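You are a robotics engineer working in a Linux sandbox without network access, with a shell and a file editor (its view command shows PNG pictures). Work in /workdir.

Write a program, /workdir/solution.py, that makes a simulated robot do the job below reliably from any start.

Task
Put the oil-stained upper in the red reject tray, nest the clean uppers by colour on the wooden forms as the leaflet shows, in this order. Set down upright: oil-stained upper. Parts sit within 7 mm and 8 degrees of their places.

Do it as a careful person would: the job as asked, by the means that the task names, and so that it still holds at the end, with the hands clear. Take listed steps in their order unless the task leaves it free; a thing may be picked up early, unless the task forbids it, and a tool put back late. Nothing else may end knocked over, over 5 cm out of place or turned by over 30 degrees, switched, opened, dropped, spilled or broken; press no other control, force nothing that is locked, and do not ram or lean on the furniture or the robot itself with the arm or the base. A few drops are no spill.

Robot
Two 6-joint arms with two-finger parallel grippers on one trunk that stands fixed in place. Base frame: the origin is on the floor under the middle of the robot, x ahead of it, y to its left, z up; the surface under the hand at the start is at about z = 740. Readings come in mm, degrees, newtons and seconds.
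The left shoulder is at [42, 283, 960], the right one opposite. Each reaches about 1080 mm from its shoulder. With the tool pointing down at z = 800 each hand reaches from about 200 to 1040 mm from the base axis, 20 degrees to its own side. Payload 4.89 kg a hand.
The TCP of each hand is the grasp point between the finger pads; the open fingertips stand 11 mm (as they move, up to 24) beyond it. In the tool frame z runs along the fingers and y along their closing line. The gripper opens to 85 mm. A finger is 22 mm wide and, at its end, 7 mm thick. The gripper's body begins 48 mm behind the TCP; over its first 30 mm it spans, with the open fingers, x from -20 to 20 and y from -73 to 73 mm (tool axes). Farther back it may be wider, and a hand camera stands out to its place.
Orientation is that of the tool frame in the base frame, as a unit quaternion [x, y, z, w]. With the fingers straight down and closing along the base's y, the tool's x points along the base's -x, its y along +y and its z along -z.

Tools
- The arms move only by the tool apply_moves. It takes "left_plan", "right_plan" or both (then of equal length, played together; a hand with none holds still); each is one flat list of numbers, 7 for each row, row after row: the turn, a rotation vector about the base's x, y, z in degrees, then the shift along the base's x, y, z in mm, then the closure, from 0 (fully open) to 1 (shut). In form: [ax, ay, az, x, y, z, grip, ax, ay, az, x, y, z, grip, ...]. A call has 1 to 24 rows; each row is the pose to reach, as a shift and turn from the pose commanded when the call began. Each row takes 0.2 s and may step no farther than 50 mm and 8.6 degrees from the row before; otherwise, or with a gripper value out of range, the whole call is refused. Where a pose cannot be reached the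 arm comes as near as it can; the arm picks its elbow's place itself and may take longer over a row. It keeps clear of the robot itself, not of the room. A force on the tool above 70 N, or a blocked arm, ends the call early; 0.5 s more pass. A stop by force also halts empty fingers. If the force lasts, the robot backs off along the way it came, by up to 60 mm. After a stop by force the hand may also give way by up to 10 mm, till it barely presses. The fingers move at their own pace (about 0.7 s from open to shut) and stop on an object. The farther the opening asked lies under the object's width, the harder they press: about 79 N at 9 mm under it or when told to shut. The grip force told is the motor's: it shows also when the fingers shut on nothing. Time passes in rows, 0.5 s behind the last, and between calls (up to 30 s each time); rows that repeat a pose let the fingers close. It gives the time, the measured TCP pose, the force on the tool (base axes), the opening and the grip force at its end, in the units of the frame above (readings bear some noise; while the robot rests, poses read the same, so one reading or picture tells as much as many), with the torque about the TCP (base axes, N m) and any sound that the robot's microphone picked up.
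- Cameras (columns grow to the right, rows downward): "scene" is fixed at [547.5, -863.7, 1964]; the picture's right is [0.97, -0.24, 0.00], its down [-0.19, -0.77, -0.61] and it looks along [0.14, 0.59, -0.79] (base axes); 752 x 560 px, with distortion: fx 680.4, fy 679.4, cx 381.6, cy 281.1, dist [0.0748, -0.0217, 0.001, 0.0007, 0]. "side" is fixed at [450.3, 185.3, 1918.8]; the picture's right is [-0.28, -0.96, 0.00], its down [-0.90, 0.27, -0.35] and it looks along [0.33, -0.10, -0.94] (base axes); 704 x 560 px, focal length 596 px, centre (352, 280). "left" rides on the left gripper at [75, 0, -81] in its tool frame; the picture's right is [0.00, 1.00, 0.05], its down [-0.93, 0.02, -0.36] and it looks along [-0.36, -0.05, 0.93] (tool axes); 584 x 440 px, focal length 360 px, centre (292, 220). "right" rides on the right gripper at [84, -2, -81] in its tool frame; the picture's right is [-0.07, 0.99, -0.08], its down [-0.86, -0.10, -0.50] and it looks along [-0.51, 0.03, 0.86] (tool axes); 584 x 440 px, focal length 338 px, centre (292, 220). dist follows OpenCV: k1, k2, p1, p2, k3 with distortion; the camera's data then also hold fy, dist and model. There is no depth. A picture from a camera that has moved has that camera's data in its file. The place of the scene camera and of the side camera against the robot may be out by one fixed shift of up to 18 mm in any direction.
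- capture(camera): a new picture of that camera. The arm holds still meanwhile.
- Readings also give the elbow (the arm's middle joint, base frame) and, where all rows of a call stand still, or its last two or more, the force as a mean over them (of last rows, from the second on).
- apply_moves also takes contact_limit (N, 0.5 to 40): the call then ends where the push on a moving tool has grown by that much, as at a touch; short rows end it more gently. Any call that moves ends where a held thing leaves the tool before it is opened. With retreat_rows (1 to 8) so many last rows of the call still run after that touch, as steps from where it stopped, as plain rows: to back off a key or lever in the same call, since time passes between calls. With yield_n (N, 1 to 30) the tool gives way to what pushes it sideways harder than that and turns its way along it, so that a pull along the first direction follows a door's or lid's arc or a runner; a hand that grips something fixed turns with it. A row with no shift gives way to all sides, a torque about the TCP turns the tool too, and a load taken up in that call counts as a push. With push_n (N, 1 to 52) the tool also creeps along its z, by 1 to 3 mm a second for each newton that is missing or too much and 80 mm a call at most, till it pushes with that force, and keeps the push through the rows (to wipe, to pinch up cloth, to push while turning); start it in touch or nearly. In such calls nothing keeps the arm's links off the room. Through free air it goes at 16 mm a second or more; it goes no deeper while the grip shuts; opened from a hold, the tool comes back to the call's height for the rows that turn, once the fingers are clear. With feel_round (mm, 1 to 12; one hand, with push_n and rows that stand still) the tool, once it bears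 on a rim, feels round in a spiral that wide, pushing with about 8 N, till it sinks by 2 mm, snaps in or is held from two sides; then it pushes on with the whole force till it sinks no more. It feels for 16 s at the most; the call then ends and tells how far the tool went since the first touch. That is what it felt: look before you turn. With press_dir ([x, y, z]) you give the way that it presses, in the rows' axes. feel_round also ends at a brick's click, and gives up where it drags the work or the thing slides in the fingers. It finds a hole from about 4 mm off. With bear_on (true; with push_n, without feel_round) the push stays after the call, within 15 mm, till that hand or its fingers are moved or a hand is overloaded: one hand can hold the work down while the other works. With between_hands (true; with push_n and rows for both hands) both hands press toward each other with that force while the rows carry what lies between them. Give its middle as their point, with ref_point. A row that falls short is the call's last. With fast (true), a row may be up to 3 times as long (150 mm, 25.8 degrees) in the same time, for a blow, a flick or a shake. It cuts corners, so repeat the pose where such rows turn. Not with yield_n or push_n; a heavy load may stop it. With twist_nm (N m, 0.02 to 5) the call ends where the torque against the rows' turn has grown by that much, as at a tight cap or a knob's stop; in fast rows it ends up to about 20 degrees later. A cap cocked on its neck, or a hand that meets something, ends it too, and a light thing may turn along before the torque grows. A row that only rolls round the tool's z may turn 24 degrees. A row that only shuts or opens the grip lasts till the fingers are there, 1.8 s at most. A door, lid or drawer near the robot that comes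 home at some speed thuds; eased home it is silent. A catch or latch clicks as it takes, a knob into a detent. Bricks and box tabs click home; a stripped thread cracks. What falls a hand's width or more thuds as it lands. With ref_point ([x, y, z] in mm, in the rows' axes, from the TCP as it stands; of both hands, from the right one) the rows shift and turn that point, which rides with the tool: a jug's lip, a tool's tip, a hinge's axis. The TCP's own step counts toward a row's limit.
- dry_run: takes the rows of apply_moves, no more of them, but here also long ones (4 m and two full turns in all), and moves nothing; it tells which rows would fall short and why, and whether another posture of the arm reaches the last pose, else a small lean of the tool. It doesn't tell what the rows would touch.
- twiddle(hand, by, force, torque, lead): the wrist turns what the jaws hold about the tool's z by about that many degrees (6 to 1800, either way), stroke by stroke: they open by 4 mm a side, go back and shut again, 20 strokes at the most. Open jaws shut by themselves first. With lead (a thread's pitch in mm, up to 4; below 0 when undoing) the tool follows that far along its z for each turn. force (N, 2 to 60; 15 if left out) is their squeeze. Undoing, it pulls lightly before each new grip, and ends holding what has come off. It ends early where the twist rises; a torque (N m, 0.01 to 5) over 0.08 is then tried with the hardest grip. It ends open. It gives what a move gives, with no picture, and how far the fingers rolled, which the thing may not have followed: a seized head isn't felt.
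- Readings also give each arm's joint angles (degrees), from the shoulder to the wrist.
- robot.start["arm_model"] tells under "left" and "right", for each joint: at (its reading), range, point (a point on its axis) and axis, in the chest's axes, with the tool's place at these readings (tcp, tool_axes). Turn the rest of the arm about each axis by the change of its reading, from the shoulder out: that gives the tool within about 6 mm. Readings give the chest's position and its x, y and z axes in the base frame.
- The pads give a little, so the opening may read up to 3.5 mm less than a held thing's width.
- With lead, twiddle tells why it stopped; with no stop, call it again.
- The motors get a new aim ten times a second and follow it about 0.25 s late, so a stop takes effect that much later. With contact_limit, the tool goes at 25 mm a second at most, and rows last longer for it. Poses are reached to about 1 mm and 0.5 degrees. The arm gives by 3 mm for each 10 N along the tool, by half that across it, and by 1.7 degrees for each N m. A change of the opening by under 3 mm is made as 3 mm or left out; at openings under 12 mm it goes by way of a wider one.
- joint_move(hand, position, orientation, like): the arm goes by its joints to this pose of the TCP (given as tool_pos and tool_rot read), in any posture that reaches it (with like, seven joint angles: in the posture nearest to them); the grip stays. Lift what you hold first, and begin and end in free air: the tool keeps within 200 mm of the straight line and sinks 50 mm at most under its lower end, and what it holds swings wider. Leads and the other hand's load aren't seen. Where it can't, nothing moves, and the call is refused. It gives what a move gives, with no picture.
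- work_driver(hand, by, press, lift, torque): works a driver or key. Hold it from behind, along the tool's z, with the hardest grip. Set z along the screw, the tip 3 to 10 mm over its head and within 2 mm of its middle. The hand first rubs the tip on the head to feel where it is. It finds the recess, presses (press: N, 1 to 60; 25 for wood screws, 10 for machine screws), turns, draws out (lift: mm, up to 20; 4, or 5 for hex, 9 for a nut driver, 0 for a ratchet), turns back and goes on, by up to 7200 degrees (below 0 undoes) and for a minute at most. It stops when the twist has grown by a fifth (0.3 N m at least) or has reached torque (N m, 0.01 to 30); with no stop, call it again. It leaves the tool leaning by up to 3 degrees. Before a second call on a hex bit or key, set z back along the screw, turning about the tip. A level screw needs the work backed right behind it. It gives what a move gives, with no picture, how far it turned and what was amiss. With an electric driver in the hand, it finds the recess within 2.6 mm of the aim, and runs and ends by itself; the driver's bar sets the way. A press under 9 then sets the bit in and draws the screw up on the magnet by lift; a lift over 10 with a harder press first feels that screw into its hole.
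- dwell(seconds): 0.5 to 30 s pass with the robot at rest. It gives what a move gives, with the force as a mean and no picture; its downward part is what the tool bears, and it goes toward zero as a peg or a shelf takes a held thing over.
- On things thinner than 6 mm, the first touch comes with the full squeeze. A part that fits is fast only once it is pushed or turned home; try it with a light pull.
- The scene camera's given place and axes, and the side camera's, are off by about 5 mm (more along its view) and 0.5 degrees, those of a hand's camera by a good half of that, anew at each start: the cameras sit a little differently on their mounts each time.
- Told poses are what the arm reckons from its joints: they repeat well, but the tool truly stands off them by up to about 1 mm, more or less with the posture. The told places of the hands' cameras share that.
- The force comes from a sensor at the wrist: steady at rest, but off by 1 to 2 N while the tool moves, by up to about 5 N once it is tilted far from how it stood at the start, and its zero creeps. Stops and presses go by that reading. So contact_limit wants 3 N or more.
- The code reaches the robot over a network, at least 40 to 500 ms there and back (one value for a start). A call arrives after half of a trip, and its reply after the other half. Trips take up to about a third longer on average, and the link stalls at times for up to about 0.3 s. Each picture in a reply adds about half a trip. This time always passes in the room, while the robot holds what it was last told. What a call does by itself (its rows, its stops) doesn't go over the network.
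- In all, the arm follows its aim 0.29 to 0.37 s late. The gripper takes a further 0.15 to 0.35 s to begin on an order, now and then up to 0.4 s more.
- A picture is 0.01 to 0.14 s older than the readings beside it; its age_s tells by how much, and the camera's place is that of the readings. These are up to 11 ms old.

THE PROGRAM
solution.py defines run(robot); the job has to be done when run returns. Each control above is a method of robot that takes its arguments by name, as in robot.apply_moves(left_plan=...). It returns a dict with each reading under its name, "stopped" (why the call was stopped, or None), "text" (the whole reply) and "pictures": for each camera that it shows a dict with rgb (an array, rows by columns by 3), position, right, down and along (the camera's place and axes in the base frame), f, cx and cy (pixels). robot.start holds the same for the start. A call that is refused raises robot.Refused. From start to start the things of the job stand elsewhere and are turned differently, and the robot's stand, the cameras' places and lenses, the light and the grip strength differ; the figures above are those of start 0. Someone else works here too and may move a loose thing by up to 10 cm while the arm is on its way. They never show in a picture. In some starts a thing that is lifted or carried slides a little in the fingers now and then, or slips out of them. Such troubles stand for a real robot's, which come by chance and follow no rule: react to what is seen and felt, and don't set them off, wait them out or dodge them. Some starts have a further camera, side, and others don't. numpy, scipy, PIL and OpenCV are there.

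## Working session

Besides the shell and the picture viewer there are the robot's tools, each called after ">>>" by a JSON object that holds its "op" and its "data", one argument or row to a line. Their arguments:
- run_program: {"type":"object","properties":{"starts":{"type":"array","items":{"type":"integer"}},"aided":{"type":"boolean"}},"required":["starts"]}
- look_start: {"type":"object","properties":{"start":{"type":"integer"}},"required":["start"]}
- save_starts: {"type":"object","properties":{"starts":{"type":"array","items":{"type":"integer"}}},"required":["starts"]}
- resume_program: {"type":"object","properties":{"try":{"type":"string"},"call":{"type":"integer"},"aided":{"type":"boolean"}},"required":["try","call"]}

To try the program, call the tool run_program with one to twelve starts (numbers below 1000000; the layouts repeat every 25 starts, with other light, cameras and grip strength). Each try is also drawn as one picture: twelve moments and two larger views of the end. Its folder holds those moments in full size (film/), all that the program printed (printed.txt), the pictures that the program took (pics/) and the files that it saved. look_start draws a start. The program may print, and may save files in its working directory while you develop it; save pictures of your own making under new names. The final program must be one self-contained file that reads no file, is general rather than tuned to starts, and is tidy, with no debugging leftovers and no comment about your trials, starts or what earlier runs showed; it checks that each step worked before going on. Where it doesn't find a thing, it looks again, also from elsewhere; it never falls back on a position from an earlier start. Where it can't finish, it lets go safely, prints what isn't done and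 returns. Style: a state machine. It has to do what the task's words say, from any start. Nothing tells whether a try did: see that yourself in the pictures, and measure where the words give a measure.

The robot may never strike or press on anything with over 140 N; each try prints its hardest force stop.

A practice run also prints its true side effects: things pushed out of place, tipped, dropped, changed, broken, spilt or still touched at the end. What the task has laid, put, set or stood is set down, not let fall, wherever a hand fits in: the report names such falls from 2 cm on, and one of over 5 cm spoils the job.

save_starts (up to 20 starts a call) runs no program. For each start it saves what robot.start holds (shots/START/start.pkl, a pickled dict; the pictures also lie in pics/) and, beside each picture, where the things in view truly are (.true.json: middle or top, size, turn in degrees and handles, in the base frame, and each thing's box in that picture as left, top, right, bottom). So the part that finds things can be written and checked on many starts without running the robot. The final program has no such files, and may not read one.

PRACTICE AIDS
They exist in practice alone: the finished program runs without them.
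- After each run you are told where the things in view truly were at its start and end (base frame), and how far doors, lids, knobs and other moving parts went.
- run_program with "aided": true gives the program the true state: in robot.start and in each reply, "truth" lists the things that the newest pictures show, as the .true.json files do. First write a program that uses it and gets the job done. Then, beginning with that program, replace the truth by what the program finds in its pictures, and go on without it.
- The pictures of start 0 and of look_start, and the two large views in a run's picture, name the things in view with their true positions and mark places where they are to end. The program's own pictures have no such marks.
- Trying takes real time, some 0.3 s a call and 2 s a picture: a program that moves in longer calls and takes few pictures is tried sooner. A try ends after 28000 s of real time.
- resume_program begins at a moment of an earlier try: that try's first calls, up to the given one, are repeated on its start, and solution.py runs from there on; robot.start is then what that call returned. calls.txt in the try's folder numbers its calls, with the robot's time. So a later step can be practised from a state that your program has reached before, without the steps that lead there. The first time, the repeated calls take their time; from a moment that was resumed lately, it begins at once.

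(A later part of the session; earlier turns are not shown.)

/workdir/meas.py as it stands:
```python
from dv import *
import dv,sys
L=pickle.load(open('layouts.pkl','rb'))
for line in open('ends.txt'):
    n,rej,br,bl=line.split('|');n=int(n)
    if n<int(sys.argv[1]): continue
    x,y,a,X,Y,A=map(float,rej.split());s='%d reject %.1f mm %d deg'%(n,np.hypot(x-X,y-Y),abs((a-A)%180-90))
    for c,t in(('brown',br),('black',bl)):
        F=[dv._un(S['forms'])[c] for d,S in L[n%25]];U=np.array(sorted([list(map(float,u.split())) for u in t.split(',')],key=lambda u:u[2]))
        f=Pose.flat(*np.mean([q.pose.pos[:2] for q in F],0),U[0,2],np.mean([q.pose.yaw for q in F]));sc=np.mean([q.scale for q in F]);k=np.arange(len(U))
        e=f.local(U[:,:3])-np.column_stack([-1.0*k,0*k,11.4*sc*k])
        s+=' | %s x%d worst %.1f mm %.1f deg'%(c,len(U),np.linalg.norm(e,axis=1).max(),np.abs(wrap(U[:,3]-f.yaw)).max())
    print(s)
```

>>> {"op": "run_program", "data": {
  "starts": [4003,4007,4009,4011,4014,4017,4018,4019,4020,4021,4022,4023]
}}

```text
start 4003: the program ran to its end; ended at 531 s after 222 calls; force stops 0; side effects: none; picture: runs/037_start4003/film.png
truly, at the start (base frame, mm): oil-stained upper middle [520.0, 67.0, 800.0], turned 8.0 degrees; red reject tray top [878.0, -444.0, 753.0], turned 100.0 degrees; small brown upper middle [795.0, 242.0, 801.0], turned 45.0 degrees; small brown upper middle [601.0, 536.0, 801.0], turned 17.0 degrees; small brown upper middle [928.0, -150.0, 801.0], turned 3.0 degrees; small brown upper middle [952.0, -272.0, 801.0], turned 23.0 degrees; small brown upper middle [779.0, 571.0, 801.0], turned 97.0 degrees; small black upper middle [715.0, -180.0, 801.0], turned -1.0 degrees; small black upper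 middle [774.0, -316.0, 801.0], turned 2.0 degrees; small black upper middle [506.0, 329.0, 801.0], turned -19.0 degrees; small black upper middle [800.0, 409.0, 801.0], turned 30.0 degrees
truly, at the end (base frame, mm): oil-stained upper middle [878.0, -443.0, 804.0], turned 10.0 degrees; red reject tray top [878.0, -444.0, 753.0], turned 100.0 degrees; small brown upper middle [814.0, 119.0, 813.0], turned 15.0 degrees; small brown upper middle [811.0, 117.0, 850.0], turned 13.0 degrees; small brown upper middle [812.0, 118.0, 838.0], turned 14.0 degrees; small brown upper middle [811.0, 117.0, 863.0], turned 12.0 degrees; small brown upper middle [813.0, 119.0, 826.0], turned 14.0 degrees; small black upper middle [843.0, -2.0, 813.0], turned 14.0 degrees; small black upper middle [841.0, -3.0, 838.0], turned 13.0 degrees; small black upper middle [840.0, -4.0, 851.0], turned 12.0 degrees; small black upper middle [841.0, -2.0, 826.0], turned 14.0 degrees
Done: the oil-stained upper stands in the reject tray and the clean uppers are nested by colour.

start 4007: the program ran to its end; ended at 501 s after 224 calls; force stops 0; side effects: none; picture: runs/037_start4007/film.png
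truly, at the start (base frame, mm): oil-stained upper middle [648.0, 227.0, 797.0], turned 92.0 degrees; red reject tray top [830.0, -675.0, 750.0], turned 71.0 degrees; small brown upper middle [712.0, 36.0, 797.0], turned -77.0 degrees; small brown upper middle [808.0, 152.0, 797.0], turned -12.0 degrees; small brown upper middle [887.0, -424.0, 797.0], turned -4.0 degrees; small brown upper middle [1001.0, 147.0, 797.0], turned -5.0 degrees; small brown upper middle [1115.0, 263.0, 797.0], turned -24.0 degrees; small black upper middle [702.0, -512.0, 797.0], turned 176.0 degrees; small black upper middle [636.0, -224.0, 797.0], turned 116.0 degrees; small black upper middle [901.0, 18.0, 797.0], turned 7.0 degrees; small black upper middle [885.0, -550.0, 797.0], turned -23.0 degrees
truly, at the end (base frame, mm): oil-stained upper middle [830.0, -674.0, 801.0], turned 161.0 degrees; red reject tray top [830.0, -675.0, 750.0], turned 71.0 degrees; small brown upper middle [893.0, -125.0, 808.0], turned -8.0 degrees; small brown upper middle [891.0, -125.0, 820.0], turned -9.0 degrees; small brown upper middle [890.0, -125.0, 832.0], turned -9.0 degrees; small brown upper middle [890.0, -125.0, 856.0], turned -9.0 degrees; small brown upper middle [890.0, -125.0, 844.0], turned -9.0 degrees; small black upper middle [874.0, -245.0, 832.0], turned -10.0 degrees; small black upper middle [877.0, -244.0, 808.0], turned -8.0 degrees; small black upper middle [874.0, -245.0, 845.0], turned -9.0 degrees; small black upper middle [875.0, -244.0, 821.0], turned -9.0 degrees
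truly, parts that move: light switch rocker turns from -7 (shut) to 7 (open) degrees: 7 at the start, 7 to 7 on the way, 7 at the end
Done: the oil-stained upper stands in the reject tray and the clean uppers are nested by colour.

start 4009: the program ran to its end; ended at 515 s after 231 calls; force stops 0; side effects: none; picture: runs/037_start4009/film.png
truly, at the start (base frame, mm): oil-stained upper middle [560.0, -274.0, 782.0], turned -32.0 degrees; red reject tray top [706.0, -459.0, 735.0], turned 99.0 degrees; small brown upper middle [550.0, 144.0, 781.0], turned 20.0 degrees; small brown upper middle [908.0, -288.0, 781.0], turned -4.0 degrees; small brown upper middle [820.0, -153.0, 781.0], turned -134.0 degrees; small brown upper middle [981.0, 383.0, 781.0], turned 1.0 degrees; small brown upper middle [974.0, 508.0, 781.0], turned 11.0 degrees; small black upper middle [540.0, 561.0, 781.0], turned -168.0 degrees; small black upper middle [746.0, 210.0, 781.0], turned -16.0 degrees; small black upper middle [556.0, 335.0, 781.0], turned 95.0 degrees; small black upper middle [493.0, -12.0, 781.0], turned -48.0 degrees; red reject tray middle [706.0, -459.0, 746.0], turned -81.0 degrees
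truly, at the end (base frame, mm): oil-stained upper middle [706.0, -458.0, 785.0], turned 8.0 degrees; red reject tray top [706.0, -459.0, 735.0], turned 99.0 degrees; small brown upper middle [779.0, 97.0, 792.0], turned 0.0 degrees; small brown upper middle [777.0, 96.0, 817.0], turned -1.0 degrees; small brown upper middle [778.0, 96.0, 805.0], turned -1.0 degrees; small brown upper middle [776.0, 96.0, 828.0], turned -2.0 degrees; small brown upper middle [776.0, 95.0, 840.0], turned -2.0 degrees; small black upper middle [775.0, -22.0, 828.0], turned -2.0 degrees; small black upper middle [776.0, -21.0, 816.0], turned -1.0 degrees; small black upper middle [777.0, -21.0, 805.0], turned 0.0 degrees; small black upper middle [778.0, -20.0, 792.0], turned 1.0 degrees
truly, parts that move: light switch rocker turns from -7 (shut) to 7 (open) degrees: 7 at the start, 7 to 7 on the way, 7 at the end
Done: the oil-stained upper stands in the reject tray and the clean uppers are nested by colour.

start 4011: the program ran to its end; ended at 624 s after 301 calls; force stops 0; side effects: none; picture: runs/037_start4011/film.png
truly, at the start (base frame, mm): oil-stained upper middle [930.0, 467.0, 789.0], turned -11.0 degrees; red reject tray top [812.0, -378.0, 743.0], turned 119.0 degrees; small brown upper middle [684.0, -13.0, 791.0], turned -20.0 degrees; small brown upper middle [613.0, 241.0, 791.0], turned -39.0 degrees; small brown upper middle [889.0, -89.0, 791.0], turned -169.0 degrees; small brown upper middle [808.0, 300.0, 791.0], turned -5.0 degrees; small brown upper middle [781.0, 587.0, 791.0], turned 113.0 degrees; small black upper middle [702.0, -225.0, 791.0], turned 169.0 degrees; small black upper middle [587.0, 584.0, 791.0],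 turned 33.0 degrees; small black upper middle [669.0, 417.0, 791.0], turned 14.0 degrees; small black upper middle [1059.0, -213.0, 791.0], turned 4.0 degrees
truly, at the end (base frame, mm): oil-stained upper middle [812.0, -378.0, 793.0], turned 30.0 degrees; red reject tray top [812.0, -378.0, 743.0], turned 119.0 degrees; small brown upper middle [836.0, 169.0, 828.0], turned 8.0 degrees; small brown upper middle [839.0, 169.0, 803.0], turned 7.0 degrees; small brown upper middle [836.0, 169.0, 853.0], turned 6.0 degrees; small brown upper middle [837.0, 170.0, 816.0], turned 8.0 degrees; small brown upper middle [836.0, 169.0, 840.0], turned 7.0 degrees; small black upper middle [854.0, 49.0, 803.0], turned 8.0 degrees; small black upper middle [852.0, 48.0, 828.0], turned 8.0 degrees; small black upper middle [853.0, 48.0, 816.0], turned 7.0 degrees; small black upper middle [852.0, 48.0, 841.0], turned 8.0 degrees
truly, parts that move: light switch rocker turns from -7 (shut) to 7 (open) degrees: 7 at the start, 7 to 7 on the way, 7 at the end
The upper is not where it was.
An upper slipped out of the fingers.
An upper slipped out of the fingers.
Done: the oil-stained upper stands in the reject tray and the clean uppers are nested by colour.

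start 4014: the program ran to its end; ended at 926 s after 397 calls; force stops 0; side effects: none; picture: runs/037_start4014/film.png
truly, at the start (base frame, mm): oil-stained upper middle [1004.0, 311.0, 796.0], turned -155.0 degrees; red reject tray top [531.0, -459.0, 749.0], turned 87.0 degrees; small brown upper middle [506.0, 115.0, 795.0], turned -101.0 degrees; small brown upper middle [620.0, 526.0, 795.0], turned 88.0 degrees; small brown upper middle [834.0, -377.0, 795.0], turned 16.0 degrees; small brown upper middle [800.0, 169.0, 795.0], turned -20.0 degrees; small brown upper middle [1049.0, 471.0, 795.0], turned 140.0 degrees; small black upper middle [785.0, -244.0, 795.0], turned 161.0 degrees; small black upper middle [605.0, -314.0, 795.0], turned 159.0 degrees; small black upper middle [542.0, -95.0, 795.0], turned 25.0 degrees; small black upper middle [754.0, 353.0, 795.0], turned -41.0 degrees; red reject tray middle [531.0, -459.0, 759.0], turned -93.0 degrees
truly, at the end (base frame, mm): oil-stained upper middle [529.0, -459.0, 800.0], turned 177.0 degrees; red reject tray top [531.0, -459.0, 749.0], turned 87.0 degrees; small brown upper middle [808.0, 39.0, 806.0], turned -10.0 degrees; small brown upper middle [805.0, 38.0, 842.0], turned -13.0 degrees; small brown upper middle [806.0, 38.0, 831.0], turned -12.0 degrees; small brown upper middle [807.0, 39.0, 819.0], turned -11.0 degrees; small brown upper middle [806.0, 37.0, 855.0], turned -13.0 degrees; small black upper middle [788.0, -79.0, 806.0], turned -11.0 degrees; small black upper middle [787.0, -80.0, 819.0], turned -12.0 degrees; small black upper middle [785.0, -80.0, 831.0], turned -13.0 degrees; small black upper middle [785.0, -81.0, 843.0], turned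 -14.0 degrees; orange t-shirt middle [591.0, -696.0, 788.0], its own corners (two of the hem, then the upper outer ends) [[602.0, -602.0, 748.0], [608.0, -710.0, 746.0], [481.0, -592.0, 757.0], [663.0, -641.0, 746.0]], the middle of its top edge [538.0, -798.0, 749.0], 12% lying open; red reject tray middle [531.0, -459.0, 759.0], turned -93.0 degrees
truly, parts that move: light switch rocker turns from -7 (shut) to 7 (open) degrees: 7 at the start, 7 to 7 on the way, 7 at the end
An upper slipped out of the fingers.
The grip did not hold.
The grip did not hold.
An upper slipped out of the fingers.
The grip did not hold.
An upper slipped out of the fingers.
Done: the oil-stained upper stands in the reject tray and the clean uppers are nested by colour.

start 4017: the program ran to its end; ended at 597 s after 245 calls; force stops 0; side effects: none; picture: runs/037_start4017/film.png
truly, at the start (base frame, mm): oil-stained upper middle [571.0, 355.0, 783.0], turned -147.0 degrees; red reject tray top [770.0, -533.0, 738.0], turned 85.0 degrees; small brown upper middle [916.0, -280.0, 786.0], turned -176.0 degrees; small brown upper middle [700.0, -359.0, 786.0], turned -5.0 degrees; small brown upper middle [656.0, -190.0, 786.0], turned -14.0 degrees; small brown upper middle [976.0, 289.0, 786.0], turned -90.0 degrees; small brown upper middle [915.0, 427.0, 786.0], turned 166.0 degrees; small black upper middle [649.0, 10.0, 786.0], turned -171.0 degrees; small black upper middle [893.0, 120.0, 786.0], turned -41.0 degrees; small black upper middle [762.0, 259.0, 786.0], turned -31.0 degrees; small black upper middle [985.0, -436.0, 786.0], turned -19.0 degrees; red reject tray middle [770.0, -533.0, 748.0], turned -95.0 degrees
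truly, at the end (base frame, mm): oil-stained upper middle [772.0, -533.0, 786.0], turned -5.0 degrees; red reject tray top [770.0, -533.0, 738.0], turned 85.0 degrees; small brown upper middle [867.0, -25.0, 835.0], turned -4.0 degrees; small brown upper middle [869.0, -24.0, 810.0], turned -2.0 degrees; small brown upper middle [870.0, -24.0, 798.0], turned -1.0 degrees; small brown upper middle [867.0, -24.0, 822.0], turned -3.0 degrees; small brown upper middle [867.0, -26.0, 847.0], turned -4.0 degrees; small black upper middle [866.0, -146.0, 798.0], turned -1.0 degrees; small black upper middle [864.0, -146.0, 810.0], turned -1.0 degrees; small black upper middle [863.0, -147.0, 835.0], turned -3.0 degrees; small black upper middle [863.0, -146.0, 822.0], turned -2.0 degrees
truly, parts that move: light switch rocker turns from -7 (shut) to 7 (open) degrees: 7 at the start, 7 to 7 on the way, 7 at the end
Done: the oil-stained upper stands in the reject tray and the clean uppers are nested by colour.

start 4018: the program ran to its end; ended at 500 s after 227 calls; force stops 0; side effects: none; picture: runs/037_start4018/film.png
truly, at the start (base frame, mm): oil-stained upper middle [524.0, -524.0, 783.0], turned -26.0 degrees; red reject tray top [653.0, -690.0, 736.0], turned 75.0 degrees; small brown upper middle [689.0, 172.0, 782.0], turned 11.0 degrees; small brown upper middle [499.0, -197.0, 782.0], turned -49.0 degrees; small brown upper middle [669.0, 319.0, 782.0], turned -153.0 degrees; small brown upper middle [877.0, 140.0, 782.0], turned 8.0 degrees; small brown upper middle [779.0, 0.0, 782.0], turned 4.0 degrees; small black upper middle [790.0, -380.0, 782.0], turned 168.0 degrees; small black upper middle [989.0, 295.0,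 782.0], turned 16.0 degrees; small black upper middle [593.0, -5.0, 782.0], turned 65.0 degrees; small black upper middle [820.0, -537.0, 782.0], turned 5.0 degrees
truly, at the end (base frame, mm): oil-stained upper middle [651.0, -690.0, 787.0], turned -14.0 degrees; red reject tray top [653.0, -690.0, 736.0], turned 75.0 degrees; small brown upper middle [784.0, -129.0, 817.0], turned -10.0 degrees; small brown upper middle [785.0, -129.0, 805.0], turned -9.0 degrees; small brown upper middle [783.0, -131.0, 841.0], turned -11.0 degrees; small brown upper middle [783.0, -130.0, 829.0], turned -11.0 degrees; small brown upper middle [786.0, -129.0, 793.0], turned -8.0 degrees; small black upper middle [768.0, -245.0, 793.0], turned -8.0 degrees; small black upper middle [765.0, -246.0, 831.0], turned -11.0 degrees; small black upper middle [767.0, -245.0, 806.0], turned -9.0 degrees; small black upper middle [767.0, -246.0, 819.0], turned -10.0 degrees
The upper is not where it was.
Done: the oil-stained upper stands in the reject tray and the clean uppers are nested by colour.

start 4019: the program ran to its end; ended at 469 s after 221 calls; force stops 0; side effects: none; picture: runs/037_start4019/film.png
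truly, at the start (base frame, mm): oil-stained upper middle [839.0, 28.0, 795.0], turned -169.0 degrees; red reject tray top [734.0, -631.0, 750.0], turned 87.0 degrees; small brown upper middle [532.0, -460.0, 796.0], turned -143.0 degrees; small brown upper middle [520.0, -237.0, 796.0], turned -165.0 degrees; small brown upper middle [980.0, 310.0, 796.0], turned -160.0 degrees; small brown upper middle [864.0, 175.0, 796.0], turned -21.0 degrees; small brown upper middle [590.0, -18.0, 796.0], turned -170.0 degrees; small black upper middle [614.0, 338.0, 796.0], turned -15.0 degrees; small black upper middle [775.0, -327.0, 796.0], turned -9.0 degrees; small black upper middle [565.0, 173.0, 796.0], turned -13.0 degrees; small black upper middle [808.0, -468.0, 796.0], turned 0.0 degrees; red reject tray middle [734.0, -631.0, 760.0], turned -93.0 degrees
truly, at the end (base frame, mm): oil-stained upper middle [733.0, -630.0, 798.0], turned -3.0 degrees; red reject tray top [734.0, -631.0, 750.0], turned 87.0 degrees; small brown upper middle [780.0, -100.0, 831.0], turned -8.0 degrees; small brown upper middle [781.0, -100.0, 819.0], turned -7.0 degrees; small brown upper middle [780.0, -100.0, 855.0], turned -7.0 degrees; small brown upper middle [780.0, -101.0, 843.0], turned -9.0 degrees; small brown upper middle [783.0, -100.0, 807.0], turned -6.0 degrees; small black upper middle [767.0, -218.0, 844.0], turned -8.0 degrees; small black upper middle [770.0, -217.0, 807.0], turned -7.0 degrees; small black upper middle [767.0, -218.0, 832.0], turned -8.0 degrees; small black upper middle [769.0, -217.0, 820.0], turned -7.0 degrees; orange t-shirt middle [621.0, -847.0, 789.0], its own corners (two of the hem, then the upper outer ends) [[625.0, -753.0, 749.0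], [639.0, -860.0, 747.0], [504.0, -751.0, 758.0], [689.0, -786.0, 747.0]], the middle of its top edge [576.0, -952.0, 750.0], 12% lying open
truly, parts that move: light switch rocker turns from -7 (shut) to 7 (open) degrees: 7 at the start, 7 to 7 on the way, 7 at the end
Done: the oil-stained upper stands in the reject tray and the clean uppers are nested by colour.

start 4020: the program ran to its end; ended at 652 s after 281 calls; force stops 0; side effects: none; picture: runs/037_start4020/film.png
truly, at the start (base frame, mm): oil-stained upper middle [947.0, 299.0, 796.0], turned -6.0 degrees; red reject tray top [789.0, -508.0, 747.0], turned 95.0 degrees; small brown upper middle [681.0, -172.0, 792.0], turned -9.0 degrees; small brown upper middle [711.0, 437.0, 792.0], turned -2.0 degrees; small brown upper middle [966.0, -355.0, 792.0], turned 11.0 degrees; small brown upper middle [943.0, 138.0, 792.0], turned 166.0 degrees; small brown upper middle [674.0, -303.0, 792.0], turned -48.0 degrees; small black upper middle [683.0, 109.0, 792.0], turned 90.0 degrees; small black upper middle [939.0, 490.0, 792.0], turned -60.0 degrees; small black upper middle [757.0, 273.0, 792.0], turned -56.0 degrees; small black upper middle [915.0, -215.0, 792.0], turned -13.0 degrees
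truly, at the end (base frame, mm): oil-stained upper middle [791.0, -507.0, 800.0], turned 5.0 degrees; red reject tray top [789.0, -508.0, 747.0], turned 95.0 degrees; small brown upper middle [900.0, 35.0, 803.0], turned -2.0 degrees; small brown upper middle [897.0, 34.0, 826.0], turned -4.0 degrees; small brown upper middle [897.0, 35.0, 838.0], turned -2.0 degrees; small brown upper middle [898.0, 34.0, 850.0], turned -3.0 degrees; small brown upper middle [898.0, 35.0, 815.0], turned -3.0 degrees; small black upper middle [896.0, -81.0, 816.0], turned -2.0 degrees; small black upper middle [895.0, -82.0, 839.0], turned -3.0 degrees; small black upper middle [895.0, -81.0, 827.0], turned -4.0 degrees; small black upper middle [897.0, -80.0, 803.0], turned -1.0 degrees
The upper is not where it was.
Done: the oil-stained upper stands in the reject tray and the clean uppers are nested by colour.

start 4021: the program ran to its end; ended at 626 s after 266 calls; force stops 0; side effects: none; picture: runs/037_start4021/film.png
truly, at the start (base frame, mm): oil-stained upper middle [571.0, -55.0, 800.0], turned -18.0 degrees; red reject tray top [572.0, -456.0, 753.0], turned 70.0 degrees; small brown upper middle [664.0, 99.0, 799.0], turned 34.0 degrees; small brown upper middle [956.0, 194.0, 799.0], turned -17.0 degrees; small brown upper middle [810.0, -198.0, 799.0], turned -2.0 degrees; small brown upper middle [1101.0, 296.0, 799.0], turned 169.0 degrees; small brown upper middle [1093.0, 439.0, 799.0], turned -98.0 degrees; small black upper middle [833.0, -383.0, 799.0], turned -26.0 degrees; small black upper middle [849.0, 469.0, 799.0], turned -92.0 degrees; small black upper middle [716.0, 233.0, 799.0], turned -9.0 degrees; small black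 upper middle [635.0, -289.0, 799.0], turned -6.0 degrees; red reject tray middle [572.0, -456.0, 763.0], turned -110.0 degrees
truly, at the end (base frame, mm): oil-stained upper middle [571.0, -457.0, 804.0], turned 160.0 degrees; red reject tray top [572.0, -456.0, 753.0], turned 70.0 degrees; small brown upper middle [869.0, 40.0, 811.0], turned -14.0 degrees; small brown upper middle [868.0, 40.0, 823.0], turned -15.0 degrees; small brown upper middle [867.0, 39.0, 835.0], turned -15.0 degrees; small brown upper middle [867.0, 41.0, 860.0], turned -12.0 degrees; small brown upper middle [866.0, 40.0, 847.0], turned -14.0 degrees; small black upper middle [841.0, -77.0, 811.0], turned -13.0 degrees; small black upper middle [837.0, -77.0, 847.0], turned -14.0 degrees; small black upper middle [838.0, -77.0, 835.0], turned -14.0 degrees; small black upper middle [839.0, -77.0, 823.0], turned -13.0 degrees; orange t-shirt middle [618.0, -683.0, 792.0], its own corners (two of the hem, then the upper outer ends) [[633.0, -590.0, 752.0], [634.0, -698.0, 750.0], [512.0, -574.0, 761.0], [693.0, -631.0, 750.0]], the middle of its top edge [561.0, -783.0, 753.0], 12% lying open; red reject tray middle [572.0, -456.0, 763.0], turned -110.0 degrees
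truly, parts that move: light switch rocker turns from -7 (shut) to 7 (open) degrees: 7 at the start, 7 to 7 on the way, 7 at the end
The upper is not where it was.
An upper slipped out of the fingers.
Done: the oil-stained upper stands in the reject tray and the clean uppers are nested by colour.

start 4022: the program ran to its end; ended at 639 s after 269 calls; force stops 0; side effects: none; picture: runs/037_start4022/film.png
truly, at the start (base frame, mm): oil-stained upper middle [617.0, -376.0, 790.0], turned 3.0 degrees; red reject tray top [749.0, -520.0, 742.0], turned 93.0 degrees; small brown upper middle [611.0, -151.0, 789.0], turned 152.0 degrees; small brown upper middle [438.0, 366.0, 789.0], turned 126.0 degrees; small brown upper middle [1015.0, -325.0, 789.0], turned -179.0 degrees; small brown upper middle [783.0, 337.0, 789.0], turned -5.0 degrees; small brown upper middle [873.0, 511.0, 789.0], turned -26.0 degrees; small black upper middle [637.0, 130.0, 789.0], turned -143.0 degrees; small black upper middle [793.0, 186.0, 789.0], turned -7.0 degrees; small black upper middle [605.0, 253.0, 789.0], turned 7.0 degrees; small black upper middle [848.0, -210.0, 789.0], turned 177.0 degrees
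truly, at the end (base frame, mm): oil-stained upper middle [749.0, -519.0, 793.0], turned 3.0 degrees; red reject tray top [749.0, -520.0, 742.0], turned 93.0 degrees; small brown upper middle [782.0, 45.0, 801.0], turned 10.0 degrees; small brown upper middle [779.0, 45.0, 837.0], turned 10.0 degrees; small brown upper middle [779.0, 44.0, 849.0], turned 9.0 degrees; small brown upper middle [780.0, 45.0, 825.0], turned 10.0 degrees; small brown upper middle [781.0, 45.0, 813.0], turned 9.0 degrees; small black upper middle [806.0, -70.0, 801.0], turned 14.0 degrees; small black upper middle [803.0, -72.0, 838.0], turned 11.0 degrees; small black upper middle [804.0, -71.0, 825.0], turned 12.0 degrees; small black upper middle [805.0, -71.0, 813.0], turned 12.0 degrees
truly, parts that move: light switch rocker turns from -7 (shut) to 7 (open) degrees: 7 at the start, 7 to 7 on the way, 7 at the end
The upper sits off its place.
Done: the oil-stained upper stands in the reject tray and the clean uppers are nested by colour.

start 4023: the program ran to its end; ended at 480 s after 219 calls; force stops 0; side effects: none; picture: runs/037_start4023/film.png
truly, at the start (base frame, mm): oil-stained upper middle [621.0, 135.0, 786.0], turned -39.0 degrees; red reject tray top [594.0, -636.0, 738.0], turned 89.0 degrees; small brown upper middle [568.0, -89.0, 784.0], turned 161.0 degrees; small brown upper middle [608.0, 309.0, 784.0], turned -177.0 degrees; small brown upper middle [775.0, -371.0, 784.0], turned -35.0 degrees; small brown upper middle [586.0, -308.0, 784.0], turned 111.0 degrees; small brown upper middle [881.0, -524.0, 784.0], turned -19.0 degrees; small black upper middle [914.0, 122.0, 784.0], turned 0.0 degrees; small black upper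 middle [831.0, -2.0, 784.0], turned -21.0 degrees; small black upper middle [566.0, -478.0, 784.0], turned -24.0 degrees; small black upper middle [839.0, 326.0, 784.0], turned -65.0 degrees; red reject tray middle [594.0, -636.0, 749.0], turned -91.0 degrees
truly, at the end (base frame, mm): oil-stained upper middle [594.0, -636.0, 790.0], turned -2.0 degrees; red reject tray top [594.0, -636.0, 738.0], turned 89.0 degrees; small brown upper middle [775.0, -122.0, 796.0], turned -6.0 degrees; small brown upper middle [772.0, -122.0, 831.0], turned -7.0 degrees; small brown upper middle [773.0, -122.0, 807.0], turned -6.0 degrees; small brown upper middle [773.0, -122.0, 819.0], turned -7.0 degrees; small brown upper middle [772.0, -122.0, 843.0], turned -7.0 degrees; small black upper middle [760.0, -240.0, 831.0], turned -8.0 degrees; small black upper middle [763.0, -240.0, 796.0], turned -7.0 degrees; small black upper middle [762.0, -239.0, 808.0], turned -7.0 degrees; small black upper middle [761.0, -239.0, 819.0], turned -7.0 degrees; red reject tray middle [594.0, -636.0, 749.0], turned -91.0 degrees
truly, parts that move: light switch rocker turns from -7 (shut) to 7 (open) degrees: 7 at the start, 7 to 7 on the way, 7 at the end
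The upper is not where it was.
Done: the oil-stained upper stands in the reject tray and the clean uppers are nested by colour.
```

```bash
cd /workdir && cat >> ends.txt <<'E'
4003 | 878 -443 10 878 -444 100 | 814 119 813 15, 811 117 850 13, 812 118 838 14, 811 117 863 12, 813 119 826 14 | 843 -2 813 14, 841 -3 838 13, 840 -4 851 12, 841 -2 826 14
4007 | 830 -674 161 830 -675 71 | 893 -125 808 -8, 891 -125 820 -9, 890 -125 832 -9, 890 -125 856 -9, 890 -125 844 -9 | 874 -245 832 -10, 877 -244 808 -8, 874 -245 845 -9, 875 -244 821 -9
4009 | 706 -458 8 706 -459 99 | 779 97 792 0, 777 96 817 -1, 778 96 805 -1, 776 96 828 -2, 776 95 840 -2 | 775 -22 828 -2, 776 -21 816 -1, 777 -21 805 0, 778 -20 792 1
4011 | 812 -378 30 812 -378 119 | 836 169 828 8, 839 169 803 7, 836 169 853 6, 837 170 816 8, 836 169 840 7 | 854 49 803 8, 852 48 828 8, 853 48 816 7, 852 48 841 8
4014 | 529 -459 177 531 -459 87 | 808 39 806 -10, 805 38 842 -13, 806 38 831 -12, 807 39 819 -11, 806 37 855 -13 | 788 -79 806 -11, 787 -80 819 -12, 785 -80 831 -13, 785 -81 843 -14
4017 | 772 -533 -5 770 -533 85 | 867 -25 835 -4, 869 -24 810 -2, 870 -24 798 -1, 867 -24 822 -3, 867 -26 847 -4 | 866 -146 798 -1, 864 -146 810 -1, 863 -147 835 -3, 863 -146 822 -2
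4018 | 651 -690 -14 653 -690 75 | 784 -129 817 -10, 785 -129 805 -9, 783 -131 841 -11, 783 -130 829 -11, 786 -129 793 -8 | 768 -245 793 -8, 765 -246 831 -11, 767 -245 806 -9, 767 -246 819 -10
4019 | 733 -630 -3 734 -631 87 | 780 -100 831 -8, 781 -100 819 -7, 780 -100 855 -7, 780 -101 843 -9, 783 -100 807 -6 | 767 -218 844 -8, 770 -217 807 -7, 767 -218 832 -8, 769 -217 820 -7
4020 | 791 -507 5 789 -508 95 | 900 35 803 -2, 897 34 826 -4, 897 35 838 -2, 898 34 850 -3, 898 35 815 -3 | 896 -81 816 -2, 895 -82 839 -3, 895 -81 827 -4, 897 -80 803 -1
4021 | 571 -457 160 572 -456 70 | 869 40 811 -14, 868 40 823 -15, 867 39 835 -15, 867 41 860 -12, 866 40 847 -14 | 841 -77 811 -13, 837 -77 847 -14, 838 -77 835 -14, 839 -77 823 -13
4022 | 749 -519 3 749 -520 93 | 782 45 801 10, 779 45 837 10, 779 44 849 9, 780 45 825 10, 781 45 813 9 | 806 -70 801 14, 803 -72 838 11, 804 -71 825 12, 805 -71 813 12
4023 | 594 -636 -2 594 -636 89 | 775 -122 796 -6, 772 -122 831 -7, 773 -122 807 -6, 773 -122 819 -7, 772 -122 843 -7 | 760 -240 831 -8, 763 -240 796 -7, 762 -239 808 -7, 761 -239 819 -7
E
python meas.py 4000; cat runs/037_*/printed.txt | sort | uniq -c; grep -c slipped runs/037_*/printed.txt | grep -v ':0'; ls runs/037_start4003/film; cmp solution.py final_037.py && cmp solution.py runs/037_start4003/solution.py && echo same
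python - <<'E'
import glob,cv2,numpy as np
I=[]
for d in sorted(glob.glob('/workdir/runs/037_*')):
    f=sorted(glob.glob(d+'/film/*.png'))[-1];im=cv2.resize(cv2.imread(f),(480,360),interpolation=cv2.INTER_AREA);cv2.putText(im,d[-4:],(4,20),0,.7,(0,255,255),2);I.append(im)
cv2.imwrite('/tmp/m.png',np.vstack([np.hstack(I[i:i+4]) for i in range(0,12,4)]))
E
```

```text
4003 reject 1.0 mm 0 deg | brown x5 worst 2.2 mm 2.3 deg | black x4 worst 1.9 mm 2.3 deg
4007 reject 1.0 mm 0 deg | brown x5 worst 3.1 mm 0.7 deg | black x4 worst 3.0 mm 1.7 deg
4009 reject 1.0 mm 1 deg | brown x5 worst 2.9 mm 1.6 deg | black x4 worst 1.8 mm 1.6 deg
4011 reject 0.0 mm 1 deg | brown x5 worst 2.2 mm 1.6 deg | black x4 worst 2.0 mm 0.6 deg
4014 reject 2.0 mm 0 deg | brown x5 worst 3.1 mm 1.7 deg | black x4 worst 3.4 mm 2.7 deg
4017 reject 2.0 mm 0 deg | brown x5 worst 2.0 mm 2.0 deg | black x4 worst 1.2 mm 1.0 deg
4018 reject 2.0 mm 1 deg | brown x5 worst 2.4 mm 1.7 deg | black x4 worst 3.6 mm 1.7 deg
4019 reject 1.4 mm 0 deg | brown x5 worst 2.2 mm 1.9 deg | black x4 worst 2.2 mm 0.9 deg
4020 reject 2.2 mm 0 deg | brown x5 worst 2.4 mm 2.1 deg | black x4 worst 2.6 mm 2.1 deg
4021 reject 1.4 mm 0 deg | brown x5 worst 3.8 mm 1.9 deg | black x4 worst 2.0 mm 0.9 deg
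4022 reject 1.0 mm 0 deg | brown x5 worst 2.0 mm 1.6 deg | black x4 worst 2.2 mm 3.4 deg
4023 reject 0.0 mm 1 deg | brown x5 worst 2.5 mm 1.2 deg | black x4 worst 2.6 mm 0.8 deg
      6 An upper slipped out of the fingers.
     12 Done: the oil-stained upper stands in the reject tray and the clean uppers are nested by colour.
      3 The grip did not hold.
      5 The upper is not where it was.
      1 The upper sits off its place.
runs/037_start4011/printed.txt:2
runs/037_start4014/printed.txt:3
runs/037_start4021/printed.txt:1
00_0s.png
01_26s.png
02_46s.png
03_87s.png
04_114s.png
05_144s.png
06_182s.png
07_220s.png
08_283s.png
09_363s.png
10_431s.png
11_531s.png
same
```

View /tmp/m.png

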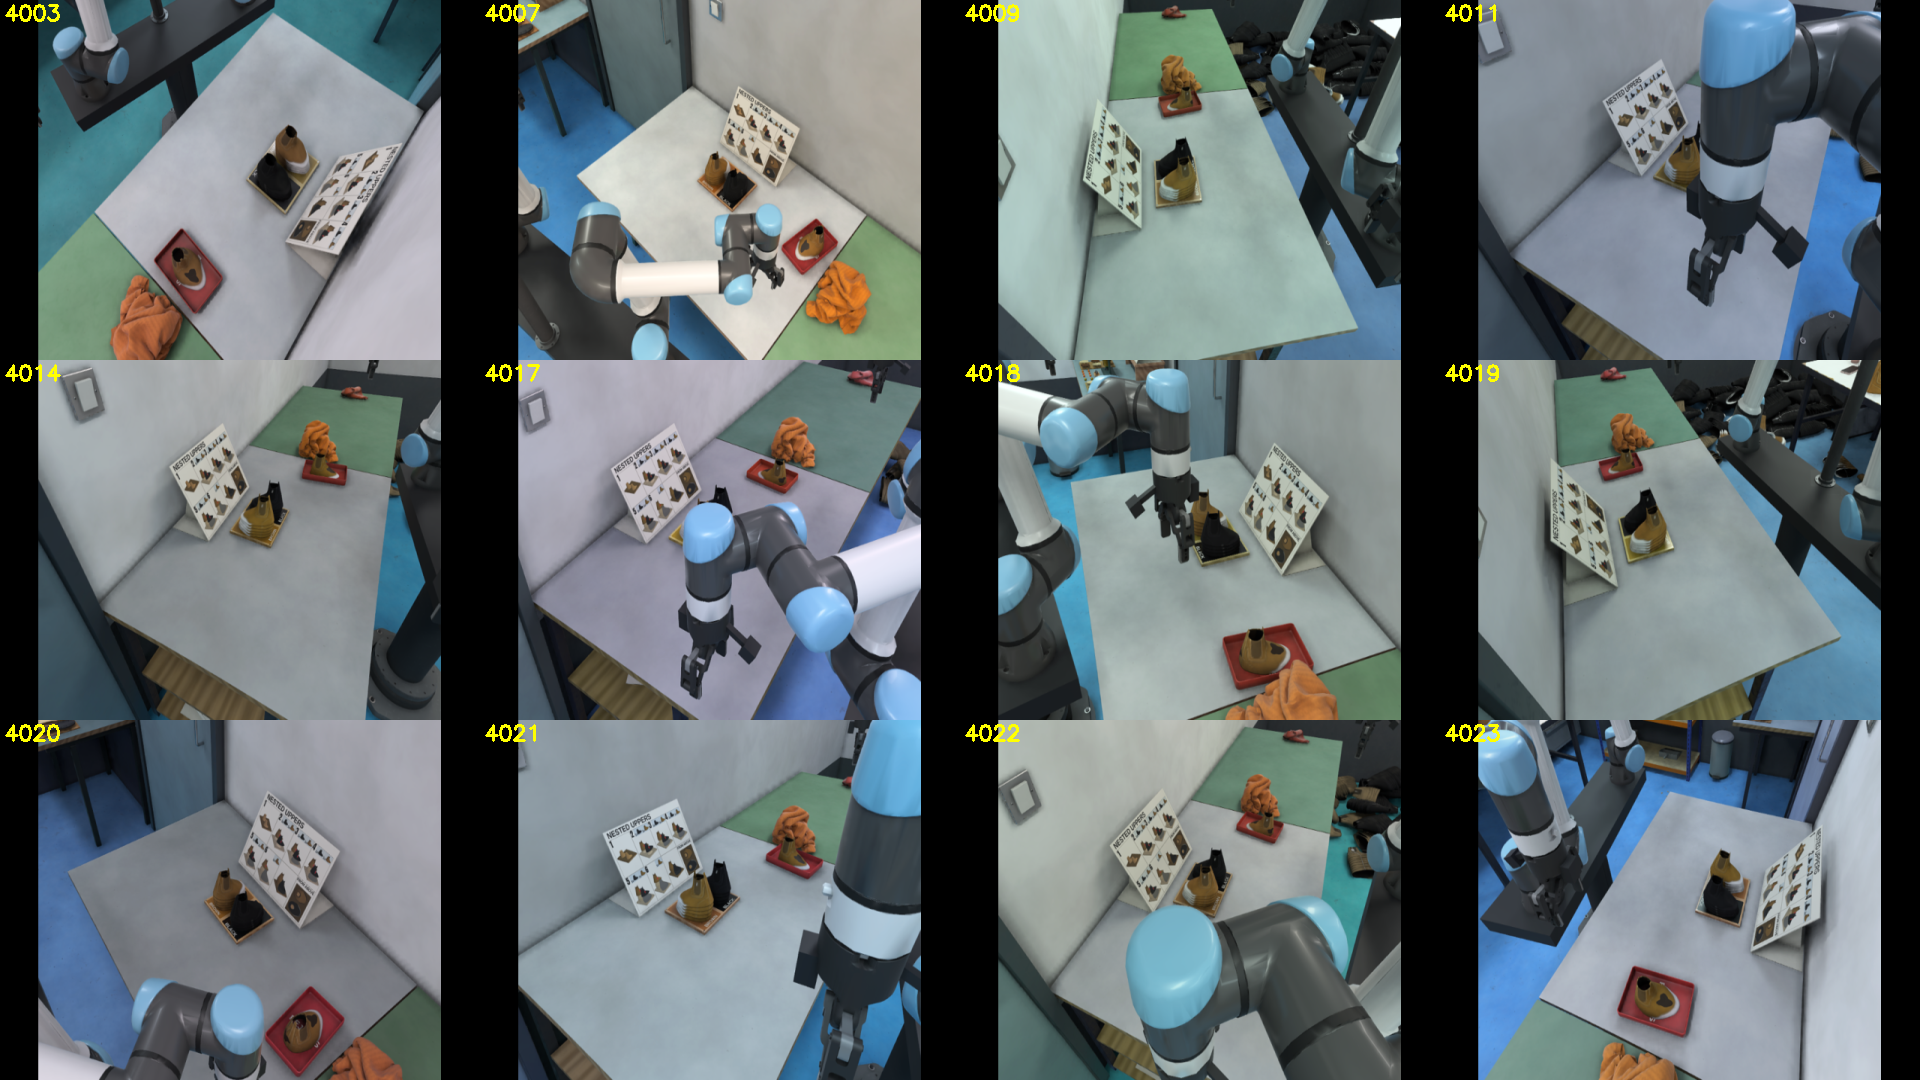

